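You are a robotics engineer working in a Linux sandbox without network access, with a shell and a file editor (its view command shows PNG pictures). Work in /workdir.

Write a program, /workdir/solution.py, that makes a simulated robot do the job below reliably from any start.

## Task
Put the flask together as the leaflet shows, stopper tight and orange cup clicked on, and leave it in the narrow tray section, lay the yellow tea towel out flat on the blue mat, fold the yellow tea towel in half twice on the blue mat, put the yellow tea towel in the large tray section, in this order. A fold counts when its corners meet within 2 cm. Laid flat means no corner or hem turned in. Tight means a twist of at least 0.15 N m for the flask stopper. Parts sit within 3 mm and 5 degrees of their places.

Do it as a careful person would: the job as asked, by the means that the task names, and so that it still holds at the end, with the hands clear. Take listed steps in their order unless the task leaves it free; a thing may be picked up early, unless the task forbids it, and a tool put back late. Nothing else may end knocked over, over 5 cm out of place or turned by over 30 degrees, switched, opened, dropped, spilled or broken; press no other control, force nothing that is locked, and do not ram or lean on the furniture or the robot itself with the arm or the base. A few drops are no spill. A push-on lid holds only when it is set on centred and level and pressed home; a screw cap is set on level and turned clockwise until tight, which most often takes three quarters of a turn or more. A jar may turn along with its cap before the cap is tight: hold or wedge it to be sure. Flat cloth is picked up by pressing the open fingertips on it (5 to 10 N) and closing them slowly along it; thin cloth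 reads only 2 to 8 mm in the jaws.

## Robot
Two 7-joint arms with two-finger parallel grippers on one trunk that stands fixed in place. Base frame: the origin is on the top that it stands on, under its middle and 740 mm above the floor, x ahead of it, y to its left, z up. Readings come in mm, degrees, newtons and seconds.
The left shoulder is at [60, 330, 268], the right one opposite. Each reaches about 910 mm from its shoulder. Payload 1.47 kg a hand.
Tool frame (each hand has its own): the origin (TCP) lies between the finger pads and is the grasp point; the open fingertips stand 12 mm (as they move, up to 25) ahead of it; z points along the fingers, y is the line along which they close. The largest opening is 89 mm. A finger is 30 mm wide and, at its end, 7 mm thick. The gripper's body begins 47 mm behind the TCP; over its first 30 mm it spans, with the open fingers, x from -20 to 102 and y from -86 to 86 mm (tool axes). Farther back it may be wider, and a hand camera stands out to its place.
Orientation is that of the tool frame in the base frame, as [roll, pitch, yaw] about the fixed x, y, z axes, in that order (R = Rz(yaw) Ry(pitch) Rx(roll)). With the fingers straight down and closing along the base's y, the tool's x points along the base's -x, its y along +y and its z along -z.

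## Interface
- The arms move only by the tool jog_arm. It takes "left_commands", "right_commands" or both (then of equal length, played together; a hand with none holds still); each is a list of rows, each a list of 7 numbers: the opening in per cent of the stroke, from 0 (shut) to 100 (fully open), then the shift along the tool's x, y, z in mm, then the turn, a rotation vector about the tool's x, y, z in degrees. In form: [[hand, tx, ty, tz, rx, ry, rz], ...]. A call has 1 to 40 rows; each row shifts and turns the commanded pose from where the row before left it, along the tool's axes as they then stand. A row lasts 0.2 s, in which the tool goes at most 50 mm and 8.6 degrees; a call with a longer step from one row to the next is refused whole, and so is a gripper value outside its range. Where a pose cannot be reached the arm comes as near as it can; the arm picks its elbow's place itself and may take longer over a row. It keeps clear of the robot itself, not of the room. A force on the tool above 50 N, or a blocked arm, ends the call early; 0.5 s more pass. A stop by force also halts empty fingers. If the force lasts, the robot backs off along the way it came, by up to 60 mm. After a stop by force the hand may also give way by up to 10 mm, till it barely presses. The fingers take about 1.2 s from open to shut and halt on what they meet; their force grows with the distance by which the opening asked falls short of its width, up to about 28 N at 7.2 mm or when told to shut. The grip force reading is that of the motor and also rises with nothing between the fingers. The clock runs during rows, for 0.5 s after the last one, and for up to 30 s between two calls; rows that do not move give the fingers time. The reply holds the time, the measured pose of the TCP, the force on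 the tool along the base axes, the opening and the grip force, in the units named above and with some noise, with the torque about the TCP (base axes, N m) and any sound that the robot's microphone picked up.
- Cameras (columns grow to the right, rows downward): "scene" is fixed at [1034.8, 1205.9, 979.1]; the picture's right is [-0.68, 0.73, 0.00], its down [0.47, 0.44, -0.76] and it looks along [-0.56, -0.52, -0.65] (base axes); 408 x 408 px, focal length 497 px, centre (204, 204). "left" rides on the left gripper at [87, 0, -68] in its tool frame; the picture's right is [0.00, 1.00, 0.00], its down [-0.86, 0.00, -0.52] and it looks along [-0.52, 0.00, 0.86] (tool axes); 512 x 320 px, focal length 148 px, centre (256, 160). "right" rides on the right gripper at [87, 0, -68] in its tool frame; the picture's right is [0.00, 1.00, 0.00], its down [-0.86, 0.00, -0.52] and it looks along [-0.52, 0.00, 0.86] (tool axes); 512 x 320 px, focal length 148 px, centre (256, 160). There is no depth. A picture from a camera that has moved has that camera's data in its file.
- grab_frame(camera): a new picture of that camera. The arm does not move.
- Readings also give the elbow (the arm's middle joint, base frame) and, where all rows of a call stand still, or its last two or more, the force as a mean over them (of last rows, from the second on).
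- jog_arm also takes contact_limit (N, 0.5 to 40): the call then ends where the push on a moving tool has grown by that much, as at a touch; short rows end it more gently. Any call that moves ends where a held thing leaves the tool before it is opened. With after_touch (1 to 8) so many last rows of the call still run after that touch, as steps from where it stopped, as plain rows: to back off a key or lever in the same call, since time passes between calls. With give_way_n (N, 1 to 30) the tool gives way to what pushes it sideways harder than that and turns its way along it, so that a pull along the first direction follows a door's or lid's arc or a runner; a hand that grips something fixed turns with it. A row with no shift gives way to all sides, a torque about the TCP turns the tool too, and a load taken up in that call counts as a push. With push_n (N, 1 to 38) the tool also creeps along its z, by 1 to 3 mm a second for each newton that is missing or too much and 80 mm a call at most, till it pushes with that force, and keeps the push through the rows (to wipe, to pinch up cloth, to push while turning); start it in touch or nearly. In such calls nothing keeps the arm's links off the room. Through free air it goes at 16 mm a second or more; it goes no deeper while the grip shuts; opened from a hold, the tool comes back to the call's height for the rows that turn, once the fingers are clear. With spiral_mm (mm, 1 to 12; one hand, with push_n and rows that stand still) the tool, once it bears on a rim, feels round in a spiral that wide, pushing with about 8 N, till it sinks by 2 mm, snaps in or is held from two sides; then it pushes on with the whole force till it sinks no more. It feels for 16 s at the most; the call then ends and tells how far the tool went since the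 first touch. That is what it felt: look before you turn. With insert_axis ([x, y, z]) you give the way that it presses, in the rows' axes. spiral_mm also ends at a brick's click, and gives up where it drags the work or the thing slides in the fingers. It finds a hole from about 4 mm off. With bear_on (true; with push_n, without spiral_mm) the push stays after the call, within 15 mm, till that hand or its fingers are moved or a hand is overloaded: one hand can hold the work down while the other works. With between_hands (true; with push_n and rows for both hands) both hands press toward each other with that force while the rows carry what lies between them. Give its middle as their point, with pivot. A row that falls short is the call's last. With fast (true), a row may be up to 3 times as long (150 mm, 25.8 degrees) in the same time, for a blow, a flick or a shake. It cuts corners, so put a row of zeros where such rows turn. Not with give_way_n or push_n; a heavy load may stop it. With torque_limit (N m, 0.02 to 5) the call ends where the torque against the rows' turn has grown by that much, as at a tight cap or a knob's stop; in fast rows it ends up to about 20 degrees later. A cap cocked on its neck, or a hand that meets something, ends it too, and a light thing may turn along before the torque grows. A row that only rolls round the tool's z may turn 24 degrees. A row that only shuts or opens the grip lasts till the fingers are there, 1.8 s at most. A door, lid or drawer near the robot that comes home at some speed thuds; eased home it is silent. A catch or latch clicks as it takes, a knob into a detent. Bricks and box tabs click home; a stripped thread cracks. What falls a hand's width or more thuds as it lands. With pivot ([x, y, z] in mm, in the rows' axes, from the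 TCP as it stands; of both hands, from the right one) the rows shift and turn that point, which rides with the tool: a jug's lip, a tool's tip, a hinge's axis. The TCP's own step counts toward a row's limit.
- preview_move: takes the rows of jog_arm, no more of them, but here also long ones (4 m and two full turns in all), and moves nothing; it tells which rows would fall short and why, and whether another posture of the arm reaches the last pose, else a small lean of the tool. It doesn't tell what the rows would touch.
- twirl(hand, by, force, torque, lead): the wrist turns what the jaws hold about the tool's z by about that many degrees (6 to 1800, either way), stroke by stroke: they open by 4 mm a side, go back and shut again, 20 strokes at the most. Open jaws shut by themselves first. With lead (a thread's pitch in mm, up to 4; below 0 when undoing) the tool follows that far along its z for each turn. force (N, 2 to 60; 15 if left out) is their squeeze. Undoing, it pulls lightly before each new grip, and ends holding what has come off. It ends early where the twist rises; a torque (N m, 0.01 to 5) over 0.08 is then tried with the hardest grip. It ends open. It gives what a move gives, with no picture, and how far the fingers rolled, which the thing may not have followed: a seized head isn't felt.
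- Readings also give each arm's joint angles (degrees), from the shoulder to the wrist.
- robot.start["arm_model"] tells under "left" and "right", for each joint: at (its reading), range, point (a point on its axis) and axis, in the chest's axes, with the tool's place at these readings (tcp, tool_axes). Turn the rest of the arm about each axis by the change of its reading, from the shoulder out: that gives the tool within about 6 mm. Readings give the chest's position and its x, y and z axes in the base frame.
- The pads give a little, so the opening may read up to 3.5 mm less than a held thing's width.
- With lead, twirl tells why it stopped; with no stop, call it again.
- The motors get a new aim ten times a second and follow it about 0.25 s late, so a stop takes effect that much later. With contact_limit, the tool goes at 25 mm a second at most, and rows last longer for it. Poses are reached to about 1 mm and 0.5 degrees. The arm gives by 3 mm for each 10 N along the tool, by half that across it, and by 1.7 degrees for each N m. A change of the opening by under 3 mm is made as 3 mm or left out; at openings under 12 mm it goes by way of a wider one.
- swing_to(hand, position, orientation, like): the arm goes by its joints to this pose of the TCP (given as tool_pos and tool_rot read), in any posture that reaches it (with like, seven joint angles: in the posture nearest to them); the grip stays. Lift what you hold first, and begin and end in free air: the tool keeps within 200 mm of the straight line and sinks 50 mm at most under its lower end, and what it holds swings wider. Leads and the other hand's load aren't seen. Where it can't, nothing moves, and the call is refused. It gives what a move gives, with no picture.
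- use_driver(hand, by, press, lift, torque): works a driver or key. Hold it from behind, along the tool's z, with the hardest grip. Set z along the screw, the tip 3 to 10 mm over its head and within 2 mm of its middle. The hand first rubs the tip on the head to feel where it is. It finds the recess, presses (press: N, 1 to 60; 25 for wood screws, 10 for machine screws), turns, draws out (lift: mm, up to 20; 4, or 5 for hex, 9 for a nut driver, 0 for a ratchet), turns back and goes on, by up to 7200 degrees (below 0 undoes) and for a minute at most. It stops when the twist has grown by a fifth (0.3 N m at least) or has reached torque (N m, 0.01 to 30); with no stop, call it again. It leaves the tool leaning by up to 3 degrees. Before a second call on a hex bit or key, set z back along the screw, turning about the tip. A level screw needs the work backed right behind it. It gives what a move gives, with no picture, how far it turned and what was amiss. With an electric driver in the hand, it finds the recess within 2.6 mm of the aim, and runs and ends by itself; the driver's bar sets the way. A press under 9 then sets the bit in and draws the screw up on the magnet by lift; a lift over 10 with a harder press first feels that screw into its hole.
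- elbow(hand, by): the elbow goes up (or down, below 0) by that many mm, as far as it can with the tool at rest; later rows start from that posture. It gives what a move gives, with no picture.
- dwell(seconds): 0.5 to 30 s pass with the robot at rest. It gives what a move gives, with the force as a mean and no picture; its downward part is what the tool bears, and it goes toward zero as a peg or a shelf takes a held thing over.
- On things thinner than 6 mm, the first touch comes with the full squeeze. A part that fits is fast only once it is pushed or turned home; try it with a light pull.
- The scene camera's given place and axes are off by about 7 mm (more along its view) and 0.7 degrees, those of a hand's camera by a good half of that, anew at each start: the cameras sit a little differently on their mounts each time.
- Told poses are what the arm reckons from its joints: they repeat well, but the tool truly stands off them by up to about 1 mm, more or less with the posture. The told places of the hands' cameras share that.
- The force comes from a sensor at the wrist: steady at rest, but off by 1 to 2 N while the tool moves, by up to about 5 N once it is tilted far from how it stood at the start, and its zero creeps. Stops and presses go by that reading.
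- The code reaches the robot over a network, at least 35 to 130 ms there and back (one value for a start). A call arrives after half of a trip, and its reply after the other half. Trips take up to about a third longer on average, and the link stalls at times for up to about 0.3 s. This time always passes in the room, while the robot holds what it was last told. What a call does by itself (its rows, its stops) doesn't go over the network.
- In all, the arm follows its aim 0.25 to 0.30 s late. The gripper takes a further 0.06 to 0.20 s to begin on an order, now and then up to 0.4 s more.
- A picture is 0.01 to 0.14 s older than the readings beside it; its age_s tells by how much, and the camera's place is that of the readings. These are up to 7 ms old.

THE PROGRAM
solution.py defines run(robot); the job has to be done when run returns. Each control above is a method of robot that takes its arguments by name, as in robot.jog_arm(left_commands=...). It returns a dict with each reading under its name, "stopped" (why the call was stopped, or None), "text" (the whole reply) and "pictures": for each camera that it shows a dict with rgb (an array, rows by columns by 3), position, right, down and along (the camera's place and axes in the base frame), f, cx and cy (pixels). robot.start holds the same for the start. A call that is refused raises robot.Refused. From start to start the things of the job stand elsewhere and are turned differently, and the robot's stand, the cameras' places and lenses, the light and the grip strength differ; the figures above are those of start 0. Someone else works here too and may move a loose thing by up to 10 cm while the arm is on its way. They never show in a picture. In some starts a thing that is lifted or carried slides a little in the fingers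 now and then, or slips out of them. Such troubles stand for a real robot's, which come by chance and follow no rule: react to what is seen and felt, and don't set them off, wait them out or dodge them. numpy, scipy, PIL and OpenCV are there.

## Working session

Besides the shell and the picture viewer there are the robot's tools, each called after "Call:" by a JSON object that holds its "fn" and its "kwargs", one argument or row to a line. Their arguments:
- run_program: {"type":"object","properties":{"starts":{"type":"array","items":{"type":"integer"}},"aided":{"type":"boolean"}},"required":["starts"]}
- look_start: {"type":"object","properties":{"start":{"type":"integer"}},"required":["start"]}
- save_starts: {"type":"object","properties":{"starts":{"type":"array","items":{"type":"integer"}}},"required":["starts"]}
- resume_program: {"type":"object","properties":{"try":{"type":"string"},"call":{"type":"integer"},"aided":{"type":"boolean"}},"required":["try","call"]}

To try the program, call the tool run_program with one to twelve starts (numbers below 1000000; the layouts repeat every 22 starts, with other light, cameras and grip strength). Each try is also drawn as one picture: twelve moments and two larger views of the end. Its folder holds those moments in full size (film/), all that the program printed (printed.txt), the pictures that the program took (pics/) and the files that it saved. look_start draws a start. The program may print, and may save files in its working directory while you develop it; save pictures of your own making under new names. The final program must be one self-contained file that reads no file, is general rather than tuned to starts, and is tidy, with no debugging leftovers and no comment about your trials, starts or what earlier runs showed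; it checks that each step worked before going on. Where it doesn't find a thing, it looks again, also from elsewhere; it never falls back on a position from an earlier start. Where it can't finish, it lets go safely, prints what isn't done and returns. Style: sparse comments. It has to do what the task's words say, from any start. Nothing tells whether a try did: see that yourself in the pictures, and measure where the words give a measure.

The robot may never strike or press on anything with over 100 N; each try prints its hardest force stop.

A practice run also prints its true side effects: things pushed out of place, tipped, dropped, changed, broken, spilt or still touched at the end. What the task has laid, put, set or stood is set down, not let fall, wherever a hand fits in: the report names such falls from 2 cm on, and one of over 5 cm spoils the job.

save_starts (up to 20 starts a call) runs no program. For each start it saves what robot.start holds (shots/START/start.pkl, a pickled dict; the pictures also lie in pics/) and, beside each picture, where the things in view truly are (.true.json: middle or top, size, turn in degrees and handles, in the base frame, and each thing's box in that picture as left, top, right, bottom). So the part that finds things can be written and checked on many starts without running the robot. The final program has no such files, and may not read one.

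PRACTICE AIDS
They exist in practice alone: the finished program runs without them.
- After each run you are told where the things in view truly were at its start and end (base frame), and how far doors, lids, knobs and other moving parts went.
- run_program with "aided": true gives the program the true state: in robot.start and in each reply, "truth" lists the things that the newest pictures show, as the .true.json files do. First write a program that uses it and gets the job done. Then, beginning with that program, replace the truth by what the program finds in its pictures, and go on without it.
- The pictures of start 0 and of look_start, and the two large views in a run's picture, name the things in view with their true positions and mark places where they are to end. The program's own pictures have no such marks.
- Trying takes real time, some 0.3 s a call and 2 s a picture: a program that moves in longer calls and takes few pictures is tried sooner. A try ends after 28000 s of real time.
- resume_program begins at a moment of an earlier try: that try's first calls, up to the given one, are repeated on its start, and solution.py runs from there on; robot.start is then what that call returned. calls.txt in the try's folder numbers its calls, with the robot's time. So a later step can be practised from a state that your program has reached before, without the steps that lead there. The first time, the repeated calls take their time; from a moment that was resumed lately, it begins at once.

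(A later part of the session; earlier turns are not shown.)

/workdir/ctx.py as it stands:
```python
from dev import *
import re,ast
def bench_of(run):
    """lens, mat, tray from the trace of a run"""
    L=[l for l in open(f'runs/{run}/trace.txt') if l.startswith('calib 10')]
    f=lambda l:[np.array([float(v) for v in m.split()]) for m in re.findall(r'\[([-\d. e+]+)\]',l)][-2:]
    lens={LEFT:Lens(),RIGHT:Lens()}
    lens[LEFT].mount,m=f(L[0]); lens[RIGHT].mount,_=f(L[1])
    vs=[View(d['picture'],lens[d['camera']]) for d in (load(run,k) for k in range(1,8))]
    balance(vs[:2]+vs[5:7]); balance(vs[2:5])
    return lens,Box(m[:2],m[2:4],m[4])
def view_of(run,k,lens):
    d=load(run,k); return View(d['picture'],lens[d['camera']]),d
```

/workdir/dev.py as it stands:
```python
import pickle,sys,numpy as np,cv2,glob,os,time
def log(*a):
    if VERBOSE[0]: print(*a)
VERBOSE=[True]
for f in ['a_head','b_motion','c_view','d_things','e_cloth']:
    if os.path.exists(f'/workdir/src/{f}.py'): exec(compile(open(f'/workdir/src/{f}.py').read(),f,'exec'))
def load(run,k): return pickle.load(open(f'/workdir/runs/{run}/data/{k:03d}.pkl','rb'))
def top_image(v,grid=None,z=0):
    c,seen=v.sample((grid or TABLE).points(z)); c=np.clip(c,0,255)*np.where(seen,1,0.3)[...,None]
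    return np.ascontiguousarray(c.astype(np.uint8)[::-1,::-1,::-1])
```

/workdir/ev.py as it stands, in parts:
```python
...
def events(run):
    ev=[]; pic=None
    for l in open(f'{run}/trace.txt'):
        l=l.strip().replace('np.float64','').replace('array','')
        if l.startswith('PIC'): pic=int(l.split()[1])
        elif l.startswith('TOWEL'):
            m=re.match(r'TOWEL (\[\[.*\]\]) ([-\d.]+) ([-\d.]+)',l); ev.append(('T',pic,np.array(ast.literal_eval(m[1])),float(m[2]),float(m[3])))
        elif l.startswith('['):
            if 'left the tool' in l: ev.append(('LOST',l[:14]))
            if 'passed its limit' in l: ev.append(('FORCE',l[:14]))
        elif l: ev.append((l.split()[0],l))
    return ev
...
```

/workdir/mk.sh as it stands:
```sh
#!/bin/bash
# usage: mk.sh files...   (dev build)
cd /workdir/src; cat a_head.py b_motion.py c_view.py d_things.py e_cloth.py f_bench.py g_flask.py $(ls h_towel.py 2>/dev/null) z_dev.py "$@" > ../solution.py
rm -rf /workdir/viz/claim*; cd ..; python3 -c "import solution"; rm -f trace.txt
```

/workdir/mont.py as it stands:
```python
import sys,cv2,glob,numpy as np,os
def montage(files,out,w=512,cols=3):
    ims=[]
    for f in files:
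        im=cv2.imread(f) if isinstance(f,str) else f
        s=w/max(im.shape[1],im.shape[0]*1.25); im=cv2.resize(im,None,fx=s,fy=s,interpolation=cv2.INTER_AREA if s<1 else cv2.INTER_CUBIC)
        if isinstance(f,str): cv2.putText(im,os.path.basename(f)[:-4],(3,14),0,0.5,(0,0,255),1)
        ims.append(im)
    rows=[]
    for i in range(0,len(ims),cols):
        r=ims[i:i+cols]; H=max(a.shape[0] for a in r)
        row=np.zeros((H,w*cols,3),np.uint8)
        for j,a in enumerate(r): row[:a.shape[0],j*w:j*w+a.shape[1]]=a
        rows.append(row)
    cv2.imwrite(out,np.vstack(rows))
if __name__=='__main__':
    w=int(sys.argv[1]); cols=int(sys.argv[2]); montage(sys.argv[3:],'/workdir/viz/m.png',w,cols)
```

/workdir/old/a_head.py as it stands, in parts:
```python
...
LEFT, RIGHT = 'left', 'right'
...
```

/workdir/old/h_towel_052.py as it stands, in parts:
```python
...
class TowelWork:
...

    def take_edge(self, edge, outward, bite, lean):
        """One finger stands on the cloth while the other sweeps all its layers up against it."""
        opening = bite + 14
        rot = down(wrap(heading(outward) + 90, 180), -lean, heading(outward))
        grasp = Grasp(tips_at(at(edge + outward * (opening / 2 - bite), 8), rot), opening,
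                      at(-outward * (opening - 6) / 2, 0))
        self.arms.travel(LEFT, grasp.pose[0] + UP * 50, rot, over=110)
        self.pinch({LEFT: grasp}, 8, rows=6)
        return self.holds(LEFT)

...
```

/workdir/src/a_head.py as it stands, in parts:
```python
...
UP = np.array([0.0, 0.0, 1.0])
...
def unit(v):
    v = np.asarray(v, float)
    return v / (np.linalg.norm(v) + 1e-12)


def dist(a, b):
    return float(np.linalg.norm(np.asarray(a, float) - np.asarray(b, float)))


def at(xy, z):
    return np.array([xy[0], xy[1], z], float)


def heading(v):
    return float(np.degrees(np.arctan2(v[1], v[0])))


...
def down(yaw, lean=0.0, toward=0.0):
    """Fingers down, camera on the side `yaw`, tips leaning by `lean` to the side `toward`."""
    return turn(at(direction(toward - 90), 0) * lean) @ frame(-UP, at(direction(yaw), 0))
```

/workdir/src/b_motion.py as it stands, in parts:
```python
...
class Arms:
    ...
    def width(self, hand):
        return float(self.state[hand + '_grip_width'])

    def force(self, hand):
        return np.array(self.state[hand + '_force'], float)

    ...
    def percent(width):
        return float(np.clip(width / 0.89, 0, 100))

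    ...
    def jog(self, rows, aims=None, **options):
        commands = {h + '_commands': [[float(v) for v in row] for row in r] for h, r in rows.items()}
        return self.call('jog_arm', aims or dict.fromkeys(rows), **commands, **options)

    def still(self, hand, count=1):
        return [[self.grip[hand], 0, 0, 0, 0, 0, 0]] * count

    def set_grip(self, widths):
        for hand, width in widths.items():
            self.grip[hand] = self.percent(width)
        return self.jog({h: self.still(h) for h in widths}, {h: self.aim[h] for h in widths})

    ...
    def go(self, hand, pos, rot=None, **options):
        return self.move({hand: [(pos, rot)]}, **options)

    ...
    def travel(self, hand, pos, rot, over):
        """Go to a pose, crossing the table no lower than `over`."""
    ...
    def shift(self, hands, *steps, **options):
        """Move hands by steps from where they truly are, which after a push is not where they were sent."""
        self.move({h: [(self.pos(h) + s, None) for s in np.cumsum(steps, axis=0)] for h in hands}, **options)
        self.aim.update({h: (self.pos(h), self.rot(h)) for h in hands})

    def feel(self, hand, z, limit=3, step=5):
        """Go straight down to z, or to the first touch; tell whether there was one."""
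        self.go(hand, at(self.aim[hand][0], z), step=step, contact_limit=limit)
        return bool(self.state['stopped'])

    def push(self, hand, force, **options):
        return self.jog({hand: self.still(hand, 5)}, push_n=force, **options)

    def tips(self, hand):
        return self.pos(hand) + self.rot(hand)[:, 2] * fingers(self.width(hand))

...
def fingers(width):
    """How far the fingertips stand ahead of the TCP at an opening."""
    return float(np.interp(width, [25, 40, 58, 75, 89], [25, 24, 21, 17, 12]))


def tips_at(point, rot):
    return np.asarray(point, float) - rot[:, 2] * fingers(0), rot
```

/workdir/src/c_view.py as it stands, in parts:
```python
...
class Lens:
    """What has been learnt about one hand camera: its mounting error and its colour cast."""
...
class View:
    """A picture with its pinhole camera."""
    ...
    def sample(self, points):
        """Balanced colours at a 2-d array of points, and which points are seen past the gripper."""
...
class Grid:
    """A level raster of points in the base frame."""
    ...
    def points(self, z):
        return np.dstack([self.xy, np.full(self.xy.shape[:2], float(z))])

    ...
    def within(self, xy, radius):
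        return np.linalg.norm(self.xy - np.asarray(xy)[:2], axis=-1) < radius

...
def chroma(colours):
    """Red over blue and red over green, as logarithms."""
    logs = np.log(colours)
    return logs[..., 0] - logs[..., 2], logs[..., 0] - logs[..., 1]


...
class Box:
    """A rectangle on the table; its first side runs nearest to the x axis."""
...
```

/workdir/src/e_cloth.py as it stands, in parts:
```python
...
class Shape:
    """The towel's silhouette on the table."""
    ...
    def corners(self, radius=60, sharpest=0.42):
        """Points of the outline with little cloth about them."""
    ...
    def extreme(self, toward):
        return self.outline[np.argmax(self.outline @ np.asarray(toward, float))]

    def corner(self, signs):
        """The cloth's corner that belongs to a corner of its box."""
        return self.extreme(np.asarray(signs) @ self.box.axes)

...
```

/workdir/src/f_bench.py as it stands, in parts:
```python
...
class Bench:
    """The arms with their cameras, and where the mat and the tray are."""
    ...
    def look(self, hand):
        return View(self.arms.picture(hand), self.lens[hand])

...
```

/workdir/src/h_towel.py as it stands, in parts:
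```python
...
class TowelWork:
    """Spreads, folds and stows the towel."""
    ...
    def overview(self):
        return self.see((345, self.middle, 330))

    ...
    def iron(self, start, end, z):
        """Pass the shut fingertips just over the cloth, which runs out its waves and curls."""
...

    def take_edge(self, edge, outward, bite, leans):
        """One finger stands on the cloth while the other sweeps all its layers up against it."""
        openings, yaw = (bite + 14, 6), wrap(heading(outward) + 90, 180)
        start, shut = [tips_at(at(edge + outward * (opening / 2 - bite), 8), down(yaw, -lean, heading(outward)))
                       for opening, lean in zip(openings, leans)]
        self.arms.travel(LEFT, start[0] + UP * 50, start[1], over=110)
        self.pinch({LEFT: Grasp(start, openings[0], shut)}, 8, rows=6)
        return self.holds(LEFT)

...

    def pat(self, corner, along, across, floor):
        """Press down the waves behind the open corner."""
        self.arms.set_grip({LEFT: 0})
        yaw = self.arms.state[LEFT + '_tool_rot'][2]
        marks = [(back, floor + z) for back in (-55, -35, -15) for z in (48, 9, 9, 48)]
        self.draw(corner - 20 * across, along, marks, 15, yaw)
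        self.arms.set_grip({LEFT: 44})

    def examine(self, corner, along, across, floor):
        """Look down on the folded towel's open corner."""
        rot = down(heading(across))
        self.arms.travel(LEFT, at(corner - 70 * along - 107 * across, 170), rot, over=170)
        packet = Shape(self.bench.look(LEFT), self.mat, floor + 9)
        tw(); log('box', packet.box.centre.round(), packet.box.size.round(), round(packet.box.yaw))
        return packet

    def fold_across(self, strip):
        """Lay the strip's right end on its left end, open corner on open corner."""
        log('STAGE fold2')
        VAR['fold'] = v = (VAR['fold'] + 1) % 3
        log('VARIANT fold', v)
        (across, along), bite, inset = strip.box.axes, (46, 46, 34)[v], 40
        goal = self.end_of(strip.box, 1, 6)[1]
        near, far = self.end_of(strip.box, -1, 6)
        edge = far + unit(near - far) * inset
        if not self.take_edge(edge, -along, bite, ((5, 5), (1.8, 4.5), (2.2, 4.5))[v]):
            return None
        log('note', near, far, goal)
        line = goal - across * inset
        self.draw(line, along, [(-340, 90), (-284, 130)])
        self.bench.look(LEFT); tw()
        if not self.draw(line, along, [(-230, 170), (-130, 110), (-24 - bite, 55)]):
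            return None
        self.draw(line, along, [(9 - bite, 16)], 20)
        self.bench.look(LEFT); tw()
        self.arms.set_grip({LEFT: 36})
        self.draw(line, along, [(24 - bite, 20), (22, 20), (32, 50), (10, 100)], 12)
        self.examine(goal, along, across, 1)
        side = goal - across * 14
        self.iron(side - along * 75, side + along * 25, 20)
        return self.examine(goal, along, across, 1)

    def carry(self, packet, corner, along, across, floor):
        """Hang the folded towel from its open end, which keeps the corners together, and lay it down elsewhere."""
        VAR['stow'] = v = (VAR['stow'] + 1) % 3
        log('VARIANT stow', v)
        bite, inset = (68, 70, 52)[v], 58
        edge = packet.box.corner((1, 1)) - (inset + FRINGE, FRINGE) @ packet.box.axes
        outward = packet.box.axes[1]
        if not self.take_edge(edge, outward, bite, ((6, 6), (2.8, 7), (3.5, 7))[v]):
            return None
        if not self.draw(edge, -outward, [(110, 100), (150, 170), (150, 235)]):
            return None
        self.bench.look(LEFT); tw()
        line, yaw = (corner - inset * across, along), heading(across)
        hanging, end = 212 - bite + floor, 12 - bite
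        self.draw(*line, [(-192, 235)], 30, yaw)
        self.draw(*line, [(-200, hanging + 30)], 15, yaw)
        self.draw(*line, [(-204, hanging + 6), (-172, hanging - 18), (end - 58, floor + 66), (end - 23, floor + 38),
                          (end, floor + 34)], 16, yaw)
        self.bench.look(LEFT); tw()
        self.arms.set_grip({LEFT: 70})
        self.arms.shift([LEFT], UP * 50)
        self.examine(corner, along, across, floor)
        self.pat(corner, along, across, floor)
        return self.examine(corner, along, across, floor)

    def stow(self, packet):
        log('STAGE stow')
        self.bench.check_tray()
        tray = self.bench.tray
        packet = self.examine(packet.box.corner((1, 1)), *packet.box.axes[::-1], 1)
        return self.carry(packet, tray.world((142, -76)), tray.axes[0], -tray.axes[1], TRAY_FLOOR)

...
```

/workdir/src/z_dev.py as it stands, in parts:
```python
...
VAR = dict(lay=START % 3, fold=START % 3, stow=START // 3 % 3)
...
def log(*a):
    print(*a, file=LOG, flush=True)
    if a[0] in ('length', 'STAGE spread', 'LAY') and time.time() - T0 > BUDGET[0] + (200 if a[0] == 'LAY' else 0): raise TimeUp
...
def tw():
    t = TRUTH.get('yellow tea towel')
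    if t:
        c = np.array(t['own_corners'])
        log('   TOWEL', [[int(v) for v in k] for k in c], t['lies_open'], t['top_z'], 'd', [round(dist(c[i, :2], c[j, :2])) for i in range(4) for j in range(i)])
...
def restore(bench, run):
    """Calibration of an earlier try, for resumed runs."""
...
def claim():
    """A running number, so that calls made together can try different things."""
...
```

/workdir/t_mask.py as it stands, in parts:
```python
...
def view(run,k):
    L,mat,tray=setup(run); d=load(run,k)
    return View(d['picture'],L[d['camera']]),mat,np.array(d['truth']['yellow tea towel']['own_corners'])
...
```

```bash
cd /workdir && cp src/h_towel.py old/h_towel_056.py && python3 - <<'E'
import re
p='src/h_towel.py'; s=open(p).read()
a=s.index('    def pat(self'); b=s.index('    def examine(self')
s=s[:a]+'''    def press_out(self, corner, along, across, floor):
        """One finger pins the layers down while the other sweeps their waves out to the open corner."""
        arms, yaw = self.arms, heading(across)
        pinned = corner - 74 * along - VAR.get('in', 20) * across
        poses = [(at(pinned + along * opening / 2, floor + 6 - fingers(0) + 2 * fingers(opening)), opening)
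                 for opening in np.linspace(0, 76, 7)]
        rot = down(yaw, VAR.get('lean', 1.5), heading(along))
        start = tips_at(at(pinned, floor + 6), rot)[0]
        arms.travel(LEFT, start + UP * 60, rot, over=110)
        arms.set_grip({LEFT: 0})
        arms.go(LEFT, start + UP * 15)
        arms.feel(LEFT, start[2] - 8, 4)
        arms.push(LEFT, 7)
        log('note pinned', arms.tips(LEFT).round(1), arms.force(LEFT))
        openings = np.linspace(0, 76, 7)
        rows = [[arms.percent(b), *(rot.T @ at(along * (b - a) / 2, fingers(b) - fingers(a))), 0, 0, 0]
                for a, b in zip(openings, openings[1:])]
        arms.grip[LEFT] = rows[-1][0]
        arms.jog({LEFT: rows + arms.still(LEFT, 2)}, push_n=7)
        log('note swept', arms.tips(LEFT).round(1), arms.force(LEFT), arms.width(LEFT))
        self.bench.look(LEFT); tw()
        arms.shift([LEFT], UP * 50, step=20)

'''+s[b:]
s=s.replace('''        poses = [(at(pinned + along * opening / 2, floor + 6 - fingers(0) + 2 * fingers(opening)), opening)
                 for opening in np.linspace(0, 76, 7)]
''','')
s=s.replace('''        VAR['fold'] = v = (VAR['fold'] + 1) % 3
        log('VARIANT fold', v)
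        (across, along), bite, inset = strip.box.axes, (46, 46, 34)[v], 40
''','''        log('VARIANT fold', 0)
        (across, along), bite, inset = strip.box.axes, 46, 40
''').replace("((5, 5), (1.8, 4.5), (2.2, 4.5))[v]","5").replace("((6, 6), (2.8, 7), (3.5, 7))[v]","6")
s=s.replace('''        VAR['stow'] = v = (VAR['stow'] + 1) % 3
        log('VARIANT stow', v)
        bite, inset = (68, 70, 52)[v], 58
''','''        log('VARIANT stow', 0)
        bite, inset = 68, 58
''')
s=s.replace("def take_edge(self, edge, outward, bite, leans):","def take_edge(self, edge, outward, bite, lean):").replace('''                       for opening, lean in zip(openings, leans)]''','''                       for opening in openings]''')
s=s.replace('''        side = goal - across * 14
        self.iron(side - along * 75, side + along * 25, 20)
''','''        self.press_out(goal, along, across, 1)
''').replace("        self.pat(corner, along, across, floor)\n","        self.press_out(corner, along, across, floor)\n")
open(p,'w').write(s)
E
cat > src/x2.py <<'E'


def run(robot):
    bench = Bench(robot); arms = bench.arms
    restore(bench, '011_start2')
    v = claim()
    VAR['lean'] = [1.5, 0.0][v]
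    work = TowelWork(bench)
    bench.check_tray = lambda: None
    packet = work.fold_across(work.overview())
    work.stow(packet)
E
./mk.sh x2.py; sed -n 80,120p mock.py; python3 mock.py t; rm -f trace.txt
```

```text
            poly(p); shape = work.overview()
            work.take_corners(shape, {h: shape.corner((way, side)) for h, side in SIDE.items()}); work.lay(way)
        print(work.lies_as(shape, TOWEL, 16, 12)); flat = work.smooth(shape); [work.iron(xy - 50 * np.array(c), xy + 10 * np.array(c), 7.5) for c, xy in flat.items()]; poly(rect(288, 441, 112, 550)); strip = work.fold_lengthwise(flat)
        print([work.fold_across(strip) for _ in range(3)])
        poly(rect(288, 441, 335, 555)); work.stow(work.overview()); print('calls', robot.n)
        poly(rect(230, 400, 740, 900)); work.retrieve()
        work.take({LEFT: (np.array([300., 400]), np.zeros(2), 0)}); work.put_down()
if __name__ == '__main__': main()
mat 327
True
True
True
STAGE fold1
STAGE fold2
STAGE fold2
STAGE fold2
[<solution.Shape object at 0x7f53e3d83150>, <solution.Shape object at 0x7f53d1671c80>, <solution.Shape object at 0x7f53d1615e20>]
STAGE stow
calls 283
mat 277
True
True
True
STAGE fold1
STAGE fold2
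STAGE fold2
STAGE fold2
[<solution.Shape object at 0x7f53d1615f40>, <solution.Shape object at 0x7f53d1615fd0>, <solution.Shape object at 0x7f53d1615eb0>]
STAGE stow
calls 283
```

Call:
{"fn": "resume_program", "kwargs": {
  "try": "036_start2",
  "call": 103,
  "aided": true
}}

```text
start 2: the program ran to its end; ended at 286 s after 67 calls; force stops 0; side effects: none; picture: runs/057_start2/film.png
truly, at the start (base frame, mm): narrow tray section top [130.0, 823.0, 6.0], turned 86.0 degrees; flask body middle [106.0, 649.0, 68.0], turned -89.0 degrees; tea strainer middle [500.0, 694.0, 21.0], turned 52.0 degrees; white cup middle [308.0, 642.0, 20.0], turned 81.0 degrees; flask stopper middle [429.0, 644.0, 16.0], turned 40.0 degrees; orange cup middle [199.0, 641.0, 26.0], turned -113.0 degrees; yellow tea towel middle [230.0, 400.0, 20.0], its own corners [[256.0, 375.0, 2.0], [186.0, 320.0, 2.0], [237.0, 408.0, 27.0], [278.0, 554.0, 2.0]], 26% lying open; blue mat top [267.0, 327.0, 1.0], turned 90.0 degrees; large tray section top [299.0, 812.0, 6.0], turned 86.0 degrees; flask leaflet middle [-73.0, 646.0, 133.0], turned 91.0 degrees; picnic tray middle [257.0, 815.0, 14.0], turned 86.0 degrees; green shorts middle [281.0, -72.0, 30.0], its own corners (two of the hem, then the upper outer ends) [[232.0, -30.0, 1.0], [252.0, -138.0, 1.0], [270.0, -158.0, 35.0], [178.0, -68.0, 2.0]], the middle of its top edge [308.0, -154.0, 49.0], 23% lying open
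truly, at the end (base frame, mm): narrow tray section top [130.0, 823.0, 6.0], turned 86.0 degrees; flask body middle [106.0, 649.0, 68.0], turned -89.0 degrees; tea strainer middle [500.0, 694.0, 21.0], turned 52.0 degrees; white cup middle [308.0, 642.0, 20.0], turned 81.0 degrees; flask stopper middle [429.0, 644.0, 16.0], turned 40.0 degrees; orange cup middle [199.0, 641.0, 26.0], turned -113.0 degrees; yellow tea towel middle [295.0, 813.0, 10.0], its own corners [[398.0, 739.0, 10.0], [391.0, 739.0, 20.0], [398.0, 742.0, 7.0], [400.0, 741.0, 9.0]], 26% lying open; blue mat top [267.0, 327.0, 1.0], turned 90.0 degrees; large tray section top [299.0, 812.0, 6.0], turned 86.0 degrees; picnic tray middle [257.0, 815.0, 14.0], turned 86.0 degrees; green shorts middle [281.0, -72.0, 30.0], its own corners (two of the hem, then the upper outer ends) [[232.0, -30.0, 1.0], [252.0, -138.0, 1.0], [270.0, -158.0, 35.0], [178.0, -68.0, 2.0]], the middle of its top edge [308.0, -154.0, 49.0], 23% lying open; long divider middle [172.0, 1161.0, 27.0], turned 180.0 degrees; short divider middle [172.0, 1193.0, 27.0], turned -180.0 degrees; folded beige shorts middle [286.0, -433.0, 24.0], turned 91.0 degrees; short divider middle [172.0, 1225.0, 27.0], turned -180.0 degrees; folded blue shorts middle [294.0, -430.0, 8.0], turned 89.0 degrees
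```

```bash
cd /workdir && grep -E "TOWEL|note|pinch|PIC|STAGE|box" runs/057_start2/trace.txt | cut -c1-200; grep -A3 "note pinned" runs/057_start2/trace.txt | grep jog | cut -c1-260; cat show.py
```

```text
  PIC 1 left call 2
   TOWEL [[444, 120, 7], [438, 118, 2], [438, 555, 8], [442, 553, 10]] 0.5 15.0 d [6, 435, 437, 433, 435, 4]
box [369. 336.] [159. 452.] 0 0.546 [-4, 0, 3, 4]
STAGE fold2
  PIC 2 left call 4
   TOWEL [[444, 120, 7], [438, 118, 2], [438, 555, 8], [442, 553, 10]] 0.5 15.0 d [6, 435, 437, 433, 435, 4]
box [369. 331.] [156. 454.] 0 0.531 [-13, 1, 13, 4]
  PIC 3 left call 6
   TOWEL [[444, 120, 7], [438, 118, 2], [438, 555, 8], [442, 553, 10]] 0.5 15.0 d [6, 435, 437, 433, 435, 4]
box [369. 342.] [158. 452.] 0 0.538 [-1, -7, 1, 14]
pinch [('left', array([402., 165.,  23.]), 6.0, 'c1@58')]
note [290.01376104 122.99996844] [442.01376104 120.99996844] [443.98623896 547.00003156]
  PIC 4 left call 15
   TOWEL [[442, 254, 140], [437, 257, 129], [438, 555, 8], [442, 553, 10]] 0.37 148.0 d [6, 301, 298, 299, 296, 4]
  PIC 5 left call 18
   TOWEL [[442, 502, 27], [438, 505, 15], [438, 555, 8], [442, 553, 11]] 0.26 37.0 d [5, 53, 50, 51, 48, 4]
  PIC 6 left call 23
   TOWEL [[442, 551, 9], [437, 524, 24], [438, 555, 5], [443, 554, 7]] 0.27 31.0 d [27, 6, 31, 3, 31, 5]
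box [371. 446.] [154. 220.] 0
note pinned [424.1 473.6   4.4] [-1.2 -0.8  7.2]
note swept [424.3 509.5   6. ] [-0.9 -2.8  7.2] 77.2
  PIC 7 left call 31
   TOWEL [[443, 552, 5], [437, 545, 14], [439, 555, 2], [443, 554, 3]] 0.27 17.0 d [9, 5, 10, 2, 11, 4]
  PIC 8 left call 35
   TOWEL [[442, 552, 8], [437, 544, 15], [439, 555, 5], [443, 554, 7]] 0.27 17.0 d [9, 4, 11, 2, 12, 4]
box [371. 446.] [154. 220.] 0
STAGE stow
  PIC 9 left call 37
   TOWEL [[442, 552, 8], [437, 544, 15], [439, 555, 5], [443, 554, 7]] 0.27 17.0 d [9, 4, 11, 2, 12, 4]
box [370. 446.] [154. 221.] 1
pinch [('left', array([385., 489.,  24.]), 6.8, 'c1@75')]
  PIC 10 left call 46
   TOWEL [[437, 411, 251], [411, 381, 283], [431, 418, 237], [438, 411, 249]] 0.07 283.0 d [40, 9, 42, 1, 40, 10]
  PIC 11 left call 50
   TOWEL [[349, 741, 58], [326, 766, 91], [358, 748, 42], [350, 741, 54]] 0.21 91.0 d [34, 11, 37, 1, 35, 11]
  PIC 12 left call 55
   TOWEL [[395, 740, 10], [385, 739, 26], [396, 742, 7], [397, 739, 8]] 0.25 33.0 d [10, 2, 11, 2, 12, 3]
box [291. 818.] [225. 158.] -3
note pinned [323.4 756.1   9.3] [ 0.  -0.2  6.8]
note swept [359.8 753.9  10.3] [-1.7 -0.7  7. ] 77.2
  PIC 13 left call 63
   TOWEL [[398, 739, 10], [391, 740, 20], [398, 742, 7], [400, 741, 9]] 0.25 28.0 d [7, 3, 7, 3, 9, 2]
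  PIC 14 left call 67
   TOWEL [[398, 739, 10], [391, 739, 20], [398, 742, 7], [400, 741, 9]] 0.26 28.0 d [7, 3, 8, 3, 9, 2]
box [289. 818.] [230. 158.] -3
  [30|235.1|548] jog_arm {'push_n': 7} L p[424.2,509.2,22.2] r[-179,0,0] F[-0.9,-2.8,7.2] M[-0.33,0.01,-0.06] w77.2 g4 q[-28,12,1,143,-2,25,-24] 
  [62|281.5|665] jog_arm {'push_n': 7} L p[359.5,753.9,26.5] r[-179,0,-94] F[-1.7,-0.7,7.0] M[-0.06,0.35,0.04] w77.2 g3 q[-56,27,1,118,1,35,-149] 
import sys
from dev import *
from mont import montage
# usage: show.py W COLS run:k[:x0,y0,x1,y1] ...
ims=[]
for a in sys.argv[3:]:
    p=a.split(':'); 
    for k in p[1].split(','):
        d=load(p[0],int(k)); im=d['picture']['rgb'][...,::-1]
        if len(p)>2: x0,y0,x1,y1=map(int,p[2].split(',')); im=im[y0:y1,x0:x1]
        elif d['camera']=='scene': im=im[110:300,20:300]
        else: im=im[:200,110:410]
        ims.append(np.ascontiguousarray(im))
montage(ims,'viz/m.png',int(sys.argv[1]),int(sys.argv[2]))
```

```bash
cd /workdir && python3 show.py 600 2 057_start2:6,8,12,14:130,20,390,200
```

```text
(no output)
```

View /workdir/viz/m.png

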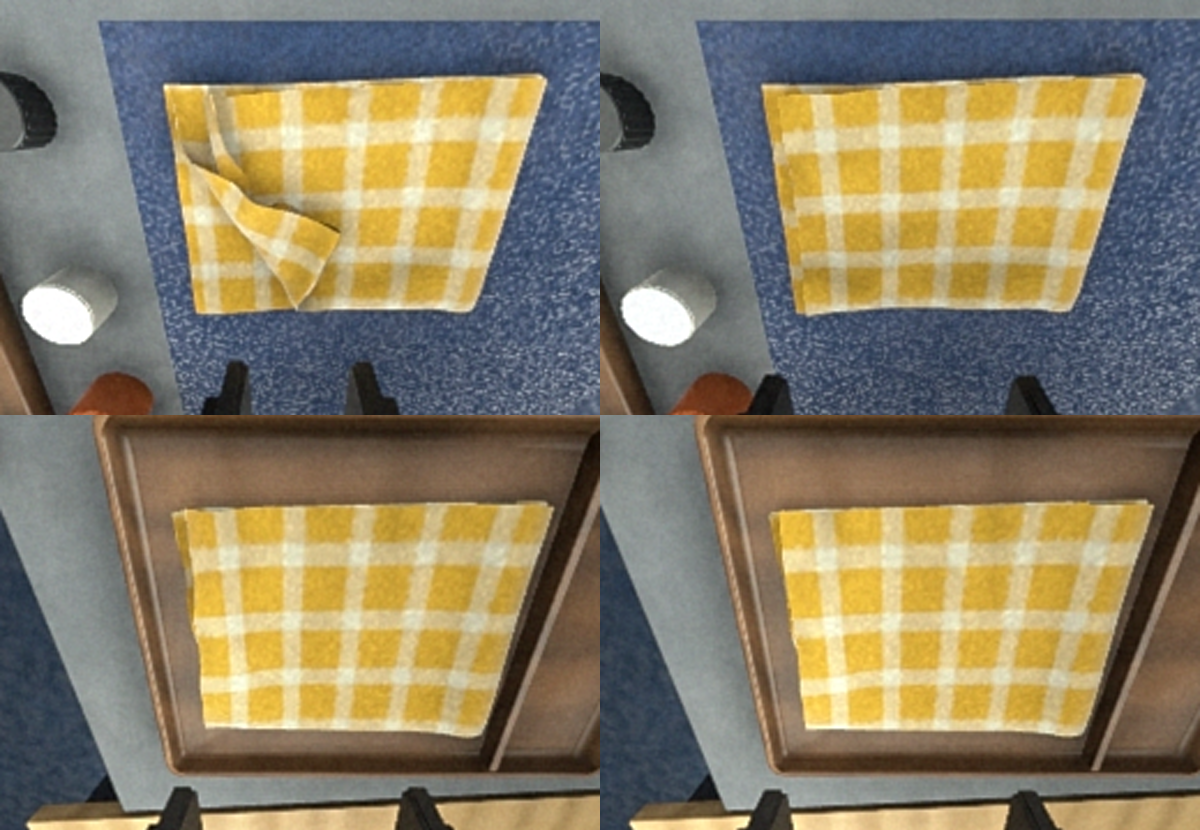

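```bash
cd /workdir; python3 ev.py spread 056 | cut -c1-520; python3 - <<'E'
import glob,re,ev
rows=[]
for path in sorted(glob.glob('runs/052*')+glob.glob('runs/056*')+glob.glob('runs/047*')):
    E=ev.events(path)
    for i,e in enumerate(E):
        if e[0]=='pinch' and 'right' not in e[1]:
            m=re.search(r"\(\[\s*([-\d.]+),\s*([-\d.]+),\s*[-\d.]+\]\), ([\d.]+)",e[1])
            nxt=[x for x in E[i+1:i+4]]
            sh=[x for x in nxt[:2] if x[0]=='note' and 'shake' in x[1]]
            if not sh: continue
            lost=any(x[0]=='LOST' for x in E[i+1:i+4])
            w2=float(re.search(r'\[([\d.]+)',sh[0][1])[1])
            rows.append((float(m[3]),w2,float(m[1]),lost,path[-2:]))
rows.sort()
print(len(rows)); print([r for r in rows if r[3] or r[1]<0.6]); 
import numpy as np
print(np.histogram([r[0] for r in rows],[0,1,1.5,2,2.5,3,4,6,8,10,30])); print([r for r in rows if r[0]<2 or r[0]>8 or r[2]>490])
E
```

```text
57  || LOST 463[31] M L1=0.89(P30) L-1=0.99(P31) L1=0.81(P32) 437[20] 468[02] M L1=0.80(P36) 460[02] M LOST L1=0.46(P39) 348[-2] 489[20] M L1=0.87(P43) L-1=0.95(P44) g-2,16,11,5 i i L1=0.86(P49) 502[02] M L1=0.89(P52) L-1=0.98(P53) L1=0.88(P54) L-1=0.96(P55) L1=0.91(P56) L-1=0.97(P57) g0,4,22,9 i g0,4,26,3 L1=0.91(P64) 426[-2] 
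58 
59  || 442[-0] LOST 481[-2] M LOST L1=0.92(P31) L-1=0.98(P32) L1=0.90(P33) L-1=0.97(P34) g2,-3,4,23 i g3,-3,4,9 FLAT  || 429[3-] 427[-2] 438[31] 391[-0] 445[02] 442[20] 475[20] M L1=0.93(P61) L-1=0.95(P62) g-1,6,8,2 FLAT 
60  || 440[31] 448[13] 459[31] 375[03] 415[31] 422[13] 490[13] M L1=0.87(P37) L-1=0.98(P38) g-1,3,6,14 i g-2,3,5,6 FLAT  || 227[-3] 405[2-] 410[-3] 397[2-] 404[-2] 403[3-] 420[2-] 408[-3] 458[31] M L1=0.91(P71) L-1=0.96(P72) g3,-1,1,8 FLAT 
61  || 464[31] M L1=0.88(P34) L-1=1.00(P35) g0,0,3,3 FLAT  || 351[-3] LOST 412[-1] LOST 481[13] M L1=0.93(P51) L-1=1.00(P52) g2,1,6,4 FLAT  || 240[--] 227[--] 386[-0] 453[13] 446[-1] 456[13] 426[13] 431[31] LOST 
62  || 485[31] M L1=0.93(P41) L-1=1.00(P42) g0,0,4,7 FLAT  || 233[--] 414[-2] 481[31] M L1=0.83(P74) L-1=0.95(P75) g3,-5,6,7 FLAT  || 417[1-] 400[-0] 445[13] 439[20] 480[02] 478[20] M L1=0.93(P93) L-1=0.98(P94) g-2,6,5,5 FLAT 
63  || 466[31] M L1=0.95(P30) L-1=0.97(P31) g2,5,5,5 FLAT  || 418[1-] 417[-1] 466[13] M L1=0.97(P50) L-1=0.97(P51) g9,5,5,4 FLAT  || 247[--] 316[-1] 460[20] M L1=0.85(P70) L-1=0.94(P71) g1,0,3,8 FLAT 
64  || 460[31] M L1=0.83(P49) L-1=0.99(P50) g0,2,6,9 FLAT  || 298[-3] 289[0-] 346[-3] 387[-2] 489[20] M L1=0.62(P67) 492[20] M L1=0.63(P70) 489[20] M L1=0.57(P73) 501[20] M L1=0.56(P76) 497[20] M L1=0.92(P79) L-1=0.97(P80) 
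65  || 463[31] M L1=0.89(P36) L-1=0.99(P37) g-2,0,2,2 FLAT  || 258[-3] 395[3-] 395[-3] 437[3-] 417[13] 477[31] M L1=0.90(P59) L-1=0.97(P60) L1=0.91(P61) L-1=0.93(P62) L1=0.88(P63) L-1=0.97(P64) g1,0,3,5 FLAT  || 432[1-] 440[-0] 420[0-] 404[20] 
66  || 461[31] M L1=0.88(P30) L-1=0.98(P31) g3,-3,3,4 FLAT  || 426[1-] 421[-0] 485[02] M L1=0.82(P46) L-1=0.99(P47) g17,-4,4,6 i g18,-4,4,6 L1=0.93(P54) L-1=0.97(P55) g4,-5,5,4 FLAT  || LOST 371[-1] 455[13] M L1=0.84(P86) L-1=0.91(P87) L1=0.90(P88) 425[13] 
67  || 450[31] 474[13] M L1=0.96(P31) L-1=0.97(P32) g-1,4,3,4 FLAT  || 433[-1] 458[13] 445[31] 415[-2] 481[20] M L1=0.88(P49) L-1=0.93(P50) L1=0.97(P51) L-1=0.96(P52) g0,4,4,3 FLAT  || 485[02] M L1=0.85(P69) L-1=0.96(P70) g-3,4,14,3 i g-1,4,10,4 FLAT 
68  || 461[31] M L1=0.87(P30) L-1=1.00(P31) g-1,1,6,4 FLAT  || 348[-3] 439[20] 435[02] LOST FORCE FORCE FORCE FORCE FORCE FORCE FORCE FORCE FORCE 
256
[(0.9, 0.0, 364.0, True, '40'), (1.1, 0.0, 352.0, True, '68'), (1.2, 0.0, 320.0, True, '61'), (5.3, 0.0, 200.0, True, '52'), (12.3, 0.0, 509.0, True, '61')]
(array([16,  2, 10, 68, 54, 47, 35,  6,  8, 10]), array([ 0. ,  1. ,  1.5,  2. ,  2.5,  3. ,  4. ,  6. ,  8. , 10. , 30. ]))
[(0.0, 1.3, 180.0, False, '37'), (0.0, 2.0, 374.0, False, '35'), (0.0, 2.0, 398.0, False, '44'), (0.0, 2.2, 172.0, False, '66'), (0.0, 2.4, 285.0, False, '55'), (0.0, 2.4, 300.0, False, '47'), (0.0, 2.4, 387.0, False, '50'), (0.0, 2.8, 307.0, False, '57'), (0.0, 2.8, 405.0, False, '43'), (0.0, 2.9, 182.0, False, '53'), (0.0, 10.8, 285.0, False, '33'), (0.0, 11.1, 371.0, False, '61'), (0.7, 0.7, 348.0, False, '51'), (0.8, 0.8, 179.0, False, '60'), (0.8, 1.1, 363.0, False, '62'), (0.9, 0.0, 364.0, True, '40'), (1.1, 0.0, 352.0, True, '68'), (1.2, 0.0, 320.0, True, '61'), (1.5, 1.5, 393.0, False, '45'), (1.6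, 1.3, 186.0, False, '37'), (1.6, 1.6, 181.0, False, '56'), (1.6, 1.6, 256.0, False, '37'), (1.6, 1.6, 301.0, False, '53'), (1.7, 1.7, 257.0, False, '59'), (1.7, 1.7, 424.0, False, '59'), (1.9, 1.9, 287.0, False, '38'), (1.9, 1.9, 305.0, False, '47'), (1.9, 1.9, 459.0, False, '53'), (2.0, 2.0, 491.0, False, '33'), (2.4, 2.4, 491.0, False, '64'), (2.9, 2.9, 495.0, False, '52'), (2.9, 2.9, 496.0, False, '64'), (3.9, 3.9, 508.0, False, '62'), (8.6, 4.7, 273.0, False, '46'), (8.8, 3.2, 434.0, False, '48'), (8.8, 8.3, 469.0, False, '36'), (9.2, 9.2, 186.0, False, '54'), (9.4, 9.4, 207.0, False, '46'), (9.5, 9.2, 211.0, False, '48'), (9.7, 8.8, 389.0, False, '40'), (9.7, 9.7, 185.0, False, '47'), (10.4, 2.4, 282.0, False, '55'), (10.8, 10.8, 332.0, False, '52'), (11.1, 11.1, 368.0, False, '61'), (11.2, 3.1, 376.0, False, '62'), (11.2, 3.6, 349.0, False, '60'), (11.2, 10.8, 283.0, False, '33'), (11.2, 11.2, 199.0, False, '68'), (11.7, 11.7, 476.0, False, '39'), (12.0, 12.0, 218.0, False, '61'), (12.3, 0.0, 509.0, True, '61')]
```

```bash
cd /workdir && grep -E "^flaps|^span" runs/056_start64/trace.txt | sed 's/np.float64//g; s/array//g' | cut -c1-220; python3 show.py 400 4 056_start64:66,67,69,70,72,73,78,79
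```

```text
span 418.5646091967784 483.32509320702997 True 2.9 2.4
flaps [(([406., 462.]), 250, 423, 'c2@1'), (([402., 248.]), 414, 255, 'c0@8')] [0.2491378641118335, -0.11979878102108198]
span 352.78230310280634 395.4709452854386 True 2.9 2.4
span 385.4163009248263 410.8854024479594 True 2.4 2.4
span 446.59043883737894 502.5583843197156 False 2.4 2.9
flaps [(([372., 426.]), 251, 377, 'c3@9'), (([404., 262.]), 405, 265, 'c1@4')] [0.17035578377111504, 0.045564681186204714]
span 345.63749390337244 385.4995717173816 True 3.2 2.4
span 448.85306351707897 502.8570830137072 True 2.9 3.5
flaps [(([408., 274.]), 396, 280, 'c1@10'), (([358., 424.]), 242, 376, 'c3@17')] [0.2208021131847216, -0.058875957604554184]
span 342.4444134955603 381.0879898065231 True 2.9 2.4
span 445.77090747620605 503.36558338870157 True 2.9 3.5
flaps [(([364., 434.]), 256, 365, 'c3@3'), (([410., 268.]), 422, 262, 'c1@11')] [0.18854003391894844, 0.023842686769666294]
span 363.92657275364104 394.1722245926185 True 2.9 2.4
span 459.1449479939425 502.8132011857055 False 2.4 3.2
flaps [(([402., 282.]), 389, 267, 'c1@13'), (([362., 408.]), 261, 349, 'c3@4')] [0.15532604094598862]
span 343.9147214437022 376.0127877451514 True 3.2 2.9
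span 454.143983915053 505.5453992483401 False 2.9 3.5
flaps [(([374., 444.]), 244, 406, 'c3@2'), (([412., 258.]), 419, 275, 'c1@15')] [-0.11431782438562173, 0.2601623341632963]
span 345.94358889070264 388.8693304441998 True 3.2 3.2
span 376.831646836362 404.24467217711435 True 2.4 2.4
```

View /workdir/viz/m.png

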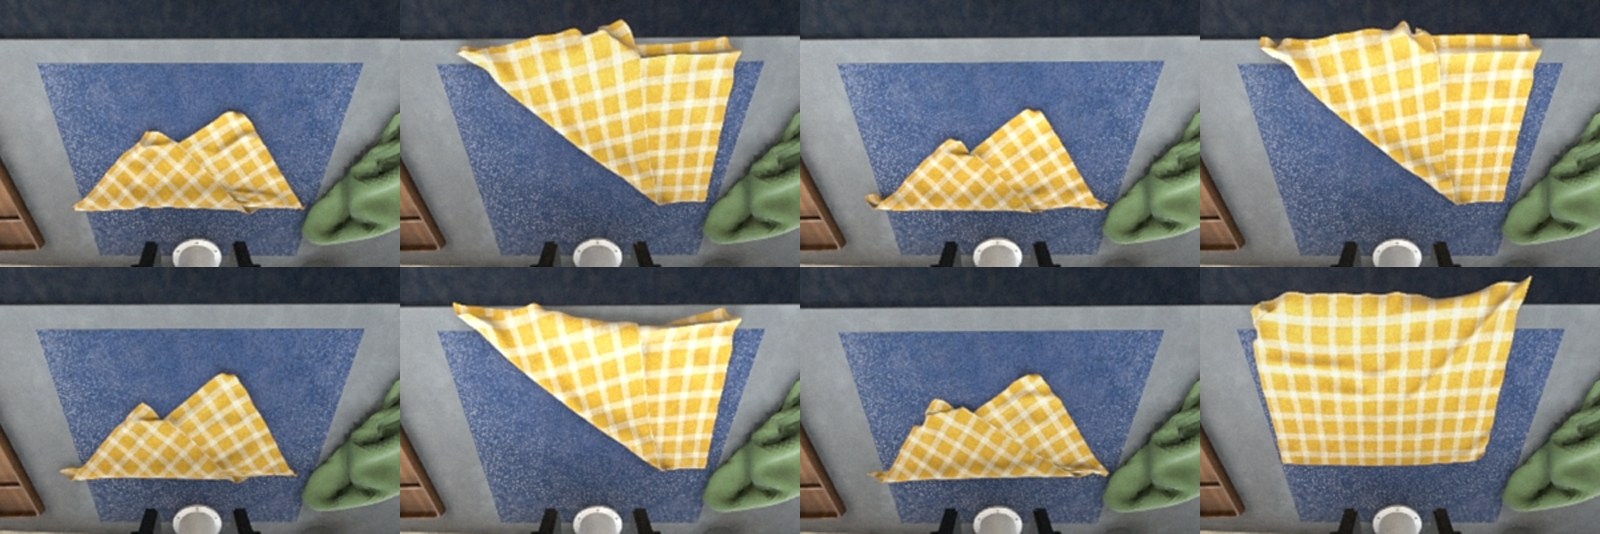

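```bash
cd /workdir && cat > t_m2.py <<'E'
from ctx import *
import ev,re
VERBOSE[0]=False
S=[]
for path in sorted(glob.glob('runs/052*')+glob.glob('runs/056*')):
    E=ev.events(path); run=path[5:]; lens=None
    for i,e in enumerate(E):
        if e[0]=='T': last=e
        if e[0]=='flaps':
            nx=E[i+1:i+14]; k=[j for j,x in enumerate(nx) if x[0] in('LAY','length')]
            if not k or nx[k[0]][0]!='LAY': continue
            res=[x for x in nx[k[0]:] if x[0]=='T']
            if not res or any(x[0]=='LOST' for x in nx[:8]): continue
            p=[x for x in nx[:k[0]] if x[0]=='pinch'][0]
            ly=float(re.search(r"left', \(\[\s*[-\d.]+,\s*([-\d.]+)",p[1])[1]); lx=float(re.search(r"left', \(\[\s*([-\d.]+)",p[1])[1])
            took=0 if lx<310 else 1      # 0: left tip + flap
            if lens is None: lens,mat=bench_of(run)
            v,d=view_of(run,last[1],lens)
            S.append(dict(run=run,k=last[1],view=v,mat=mat,took=took,res=res[0][3]))
pickle.dump([dict(s,view=None,pic=load(s['run'],s['k'])['picture'],lens=(s['view'].lens.mount,s['view'].lens.gain),mat=(s['mat'].centre,s['mat'].size,s['mat'].yaw)) for s in S],open('viz/mset.pkl','wb'))
print(len(S))
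E
python3 t_m2.py; cat > t_m3.py <<'E'
from dev import *
S=pickle.load(open('viz/mset.pkl','rb'))
def runs(sh,xy,angle,rx,ry):
    grid=Grid(xy-(rx,ry),xy+(rx,ry),2.0)
    warm=cv2.GaussianBlur(chroma(sh.view.sample(grid.points(sh.z))[0])[0],(0,0),1)
    dx,dy=np.gradient(warm); w=(dx*dx+dy*dy)*(np.linalg.norm((grid.xy-xy)/(rx,ry),axis=-1)<1)
    return float(np.average(np.cos(4*(np.arctan2(dy,dx)-np.radians(angle))),weights=w+1e-12))
out=[]
for s in S:
    lens=Lens(); lens.mount,lens.gain=s['lens']; mat=Box(*s['mat']); sh=Shape(View(s['pic'],lens),mat); far=mat.corner((1,0))[0]
    left,right=sh.extreme((-0.5,1)),sh.extreme((-0.5,-1))
    flaps=[c for c in sh.corners() if far-140<c[0]<far+35]
    good=s['took'] if s['res']>0.72 else 1-s['took']
    if len(flaps)<2: print(s['run'],s['k'],'flaps',len(flaps),s['res']); continue
    fr,fl=sorted(flaps,key=lambda c:c[1])[0],sorted(flaps,key=lambda c:c[1])[-1]
    H=[(left,fr),(fl,right)]
    t=np.linalg.solve(np.c_[fr-left,right-fl],right-left)[0]; notch=left+t*(fr-left)
    mid=(left+right)/2; h=notch[0]-mid[0]
    row=[]
    for xy,rx,ry in ((mid+(70,0),45,45),((left+right+notch)/3,0.3*h,0.6*h),((mid+notch)/2,0.3*h,0.4*h),(mid*0.6+notch*0.4,0.3*h,0.55*h)):
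        sc=[runs(sh,xy,heading(a-b),rx,ry) for a,b in H]; row.append(sc[good]-sc[1-good])
    out.append(row)
    if min(row)<0.2: print(s['run'],s['k'],s['res'],'h %d'%h,'good',good,np.round(row,2),[round(dist(*x)) for x in H])
out=np.array(out); print(len(out),(out>0).sum(0),np.median(out,0).round(2))
E
python3 t_m3.py
```

```text
44
052_start52 44 flaps 1 0.67
052_start56 29 0.97 h 166 good 0 [0.17 0.12 0.12 0.17] [427, 408]
052_start56 55 flaps 1 0.68
056_start57 42 flaps 1 0.87
056_start59 60 0.93 h 143 good 0 [0.26 0.21 0.24 0.19] [439, 428]
056_start61 33 0.88 h 148 good 0 [0.1  0.09 0.17 0.11] [385, 435]
056_start63 49 0.97 h 154 good 0 [0.16 0.33 0.2  0.31] [409, 402]
056_start64 66 0.62 h 135 good 1 [-0.11 -0.08 -0.09 -0.12] [412, 377]
056_start64 69 0.63 h 130 good 1 [-0.28 -0.23 -0.18 -0.24] [396, 376]
056_start64 72 0.57 h 135 good 1 [-0.16 -0.03 -0.06 -0.06] [422, 365]
056_start64 75 0.56 h 133 good 1 [-0.14 -0.26 -0.11 -0.31] [389, 349]
056_start66 45 flaps 1 0.82
056_start66 85 0.84 h 160 good 0 [0.18 0.22 0.23 0.23] [402, 386]
056_start67 30 0.96 h 179 good 1 [0.21 0.17 0.22 0.21] [425, 433]
40 [36 36 36 36] [0.33 0.33 0.33 0.33]
```

```bash
cd /workdir && python3 - <<'E'
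s=open('t_m3.py').read()
s=s.replace("out=[]","""def grain(sh,xy,r):
    grid=Grid(xy-r,xy+r,2.0)
    warm=cv2.GaussianBlur(chroma(sh.view.sample(grid.points(sh.z))[0])[0],(0,0),1)
    dx,dy=np.gradient(warm); w=(dx*dx+dy*dy)*grid.within(xy,r)
    return np.average(np.exp(4j*np.arctan2(dy,dx)),weights=w+1e-12)
out=[]""",1)
a=s.index("    for xy,rx,ry in"); b=s.index("    out.append")
s=s[:a]+"""    o=grain(sh,mid+(70,0),45)
    row.append(np.diff([runs(sh,mid+(70,0),heading(a-b),45,45) for a,b in H])[0]*(1 if good else -1))
    for d,r in ((65,32),(80,35),(95,35)):
        g=[grain(sh,f+d*unit(unit(left-f)+unit(right-f))+ (0,sg*20),r) for f,sg in ((fr,-1),(fl,1))]
        sc=[(o*np.conj(x)/abs(x)).real for x in g]; row.append(sc[good]-sc[1-good])
"""+s[b:]
s=s.replace("min(row)<0.2","min(row)<0.12")
open('t_m4.py','w').write(s)
E
python3 t_m4.py
```

```text
052_start47 52 0.94 h 149 good 0 [ 0.47  0.32  0.09 -0.01] [425, 403]
052_start52 44 flaps 1 0.67
052_start52 71 0.85 h 161 good 1 [0.42 0.25 0.22 0.11] [422, 433]
052_start53 38 0.86 h 147 good 0 [0.44 0.23 0.28 0.01] [386, 419]
052_start54 36 0.91 h 151 good 0 [ 0.29  0.16  0.09 -0.  ] [411, 413]
052_start55 40 0.8 h 132 good 0 [0.32 0.05 0.22 0.19] [385, 429]
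052_start56 29 0.97 h 166 good 0 [ 0.17  0.11  0.03 -0.01] [427, 408]
052_start56 55 flaps 1 0.68
056_start57 29 0.89 h 155 good 0 [ 0.33 -0.11  0.19  0.09] [422, 422]
056_start57 42 flaps 1 0.87
056_start60 36 0.87 h 149 good 0 [ 0.25 -0.01 -0.01  0.09] [367, 423]
056_start60 70 0.91 h 148 good 0 [0.42 0.19 0.13 0.1 ] [389, 399]
056_start61 33 0.88 h 148 good 0 [0.1  0.09 0.09 0.09] [385, 435]
056_start62 73 0.83 h 141 good 0 [ 0.4   0.25  0.05 -0.01] [434, 435]
056_start63 29 0.95 h 128 good 0 [ 0.43  0.05 -0.07 -0.05] [399, 389]
056_start63 49 0.97 h 154 good 0 [0.16 0.09 0.1  0.12] [409, 402]
056_start63 69 0.85 h 134 good 1 [0.37 0.19 0.23 0.01] [422, 416]
056_start64 48 0.83 h 141 good 0 [ 0.37 -0.06  0.1   0.02] [414, 423]
056_start64 66 0.62 h 135 good 1 [-0.11  0.06  0.03  0.03] [412, 377]
056_start64 69 0.63 h 130 good 1 [-0.28  0.01  0.02  0.01] [396, 376]
056_start64 72 0.57 h 135 good 1 [-0.16  0.05  0.03  0.05] [422, 365]
056_start64 75 0.56 h 133 good 1 [-0.14  0.07  0.07  0.03] [389, 349]
056_start65 35 0.89 h 150 good 0 [0.25 0.12 0.15 0.06] [407, 418]
056_start66 29 0.88 h 160 good 0 [0.34 0.31 0.3  0.11] [416, 405]
056_start66 45 flaps 1 0.82
056_start66 85 0.84 h 160 good 0 [0.18 0.1  0.   0.01] [402, 386]
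056_start68 29 0.87 h 142 good 0 [0.57 0.41 0.14 0.05] [406, 426]
40 [36 37 38 35] [0.33 0.19 0.21 0.11]
```

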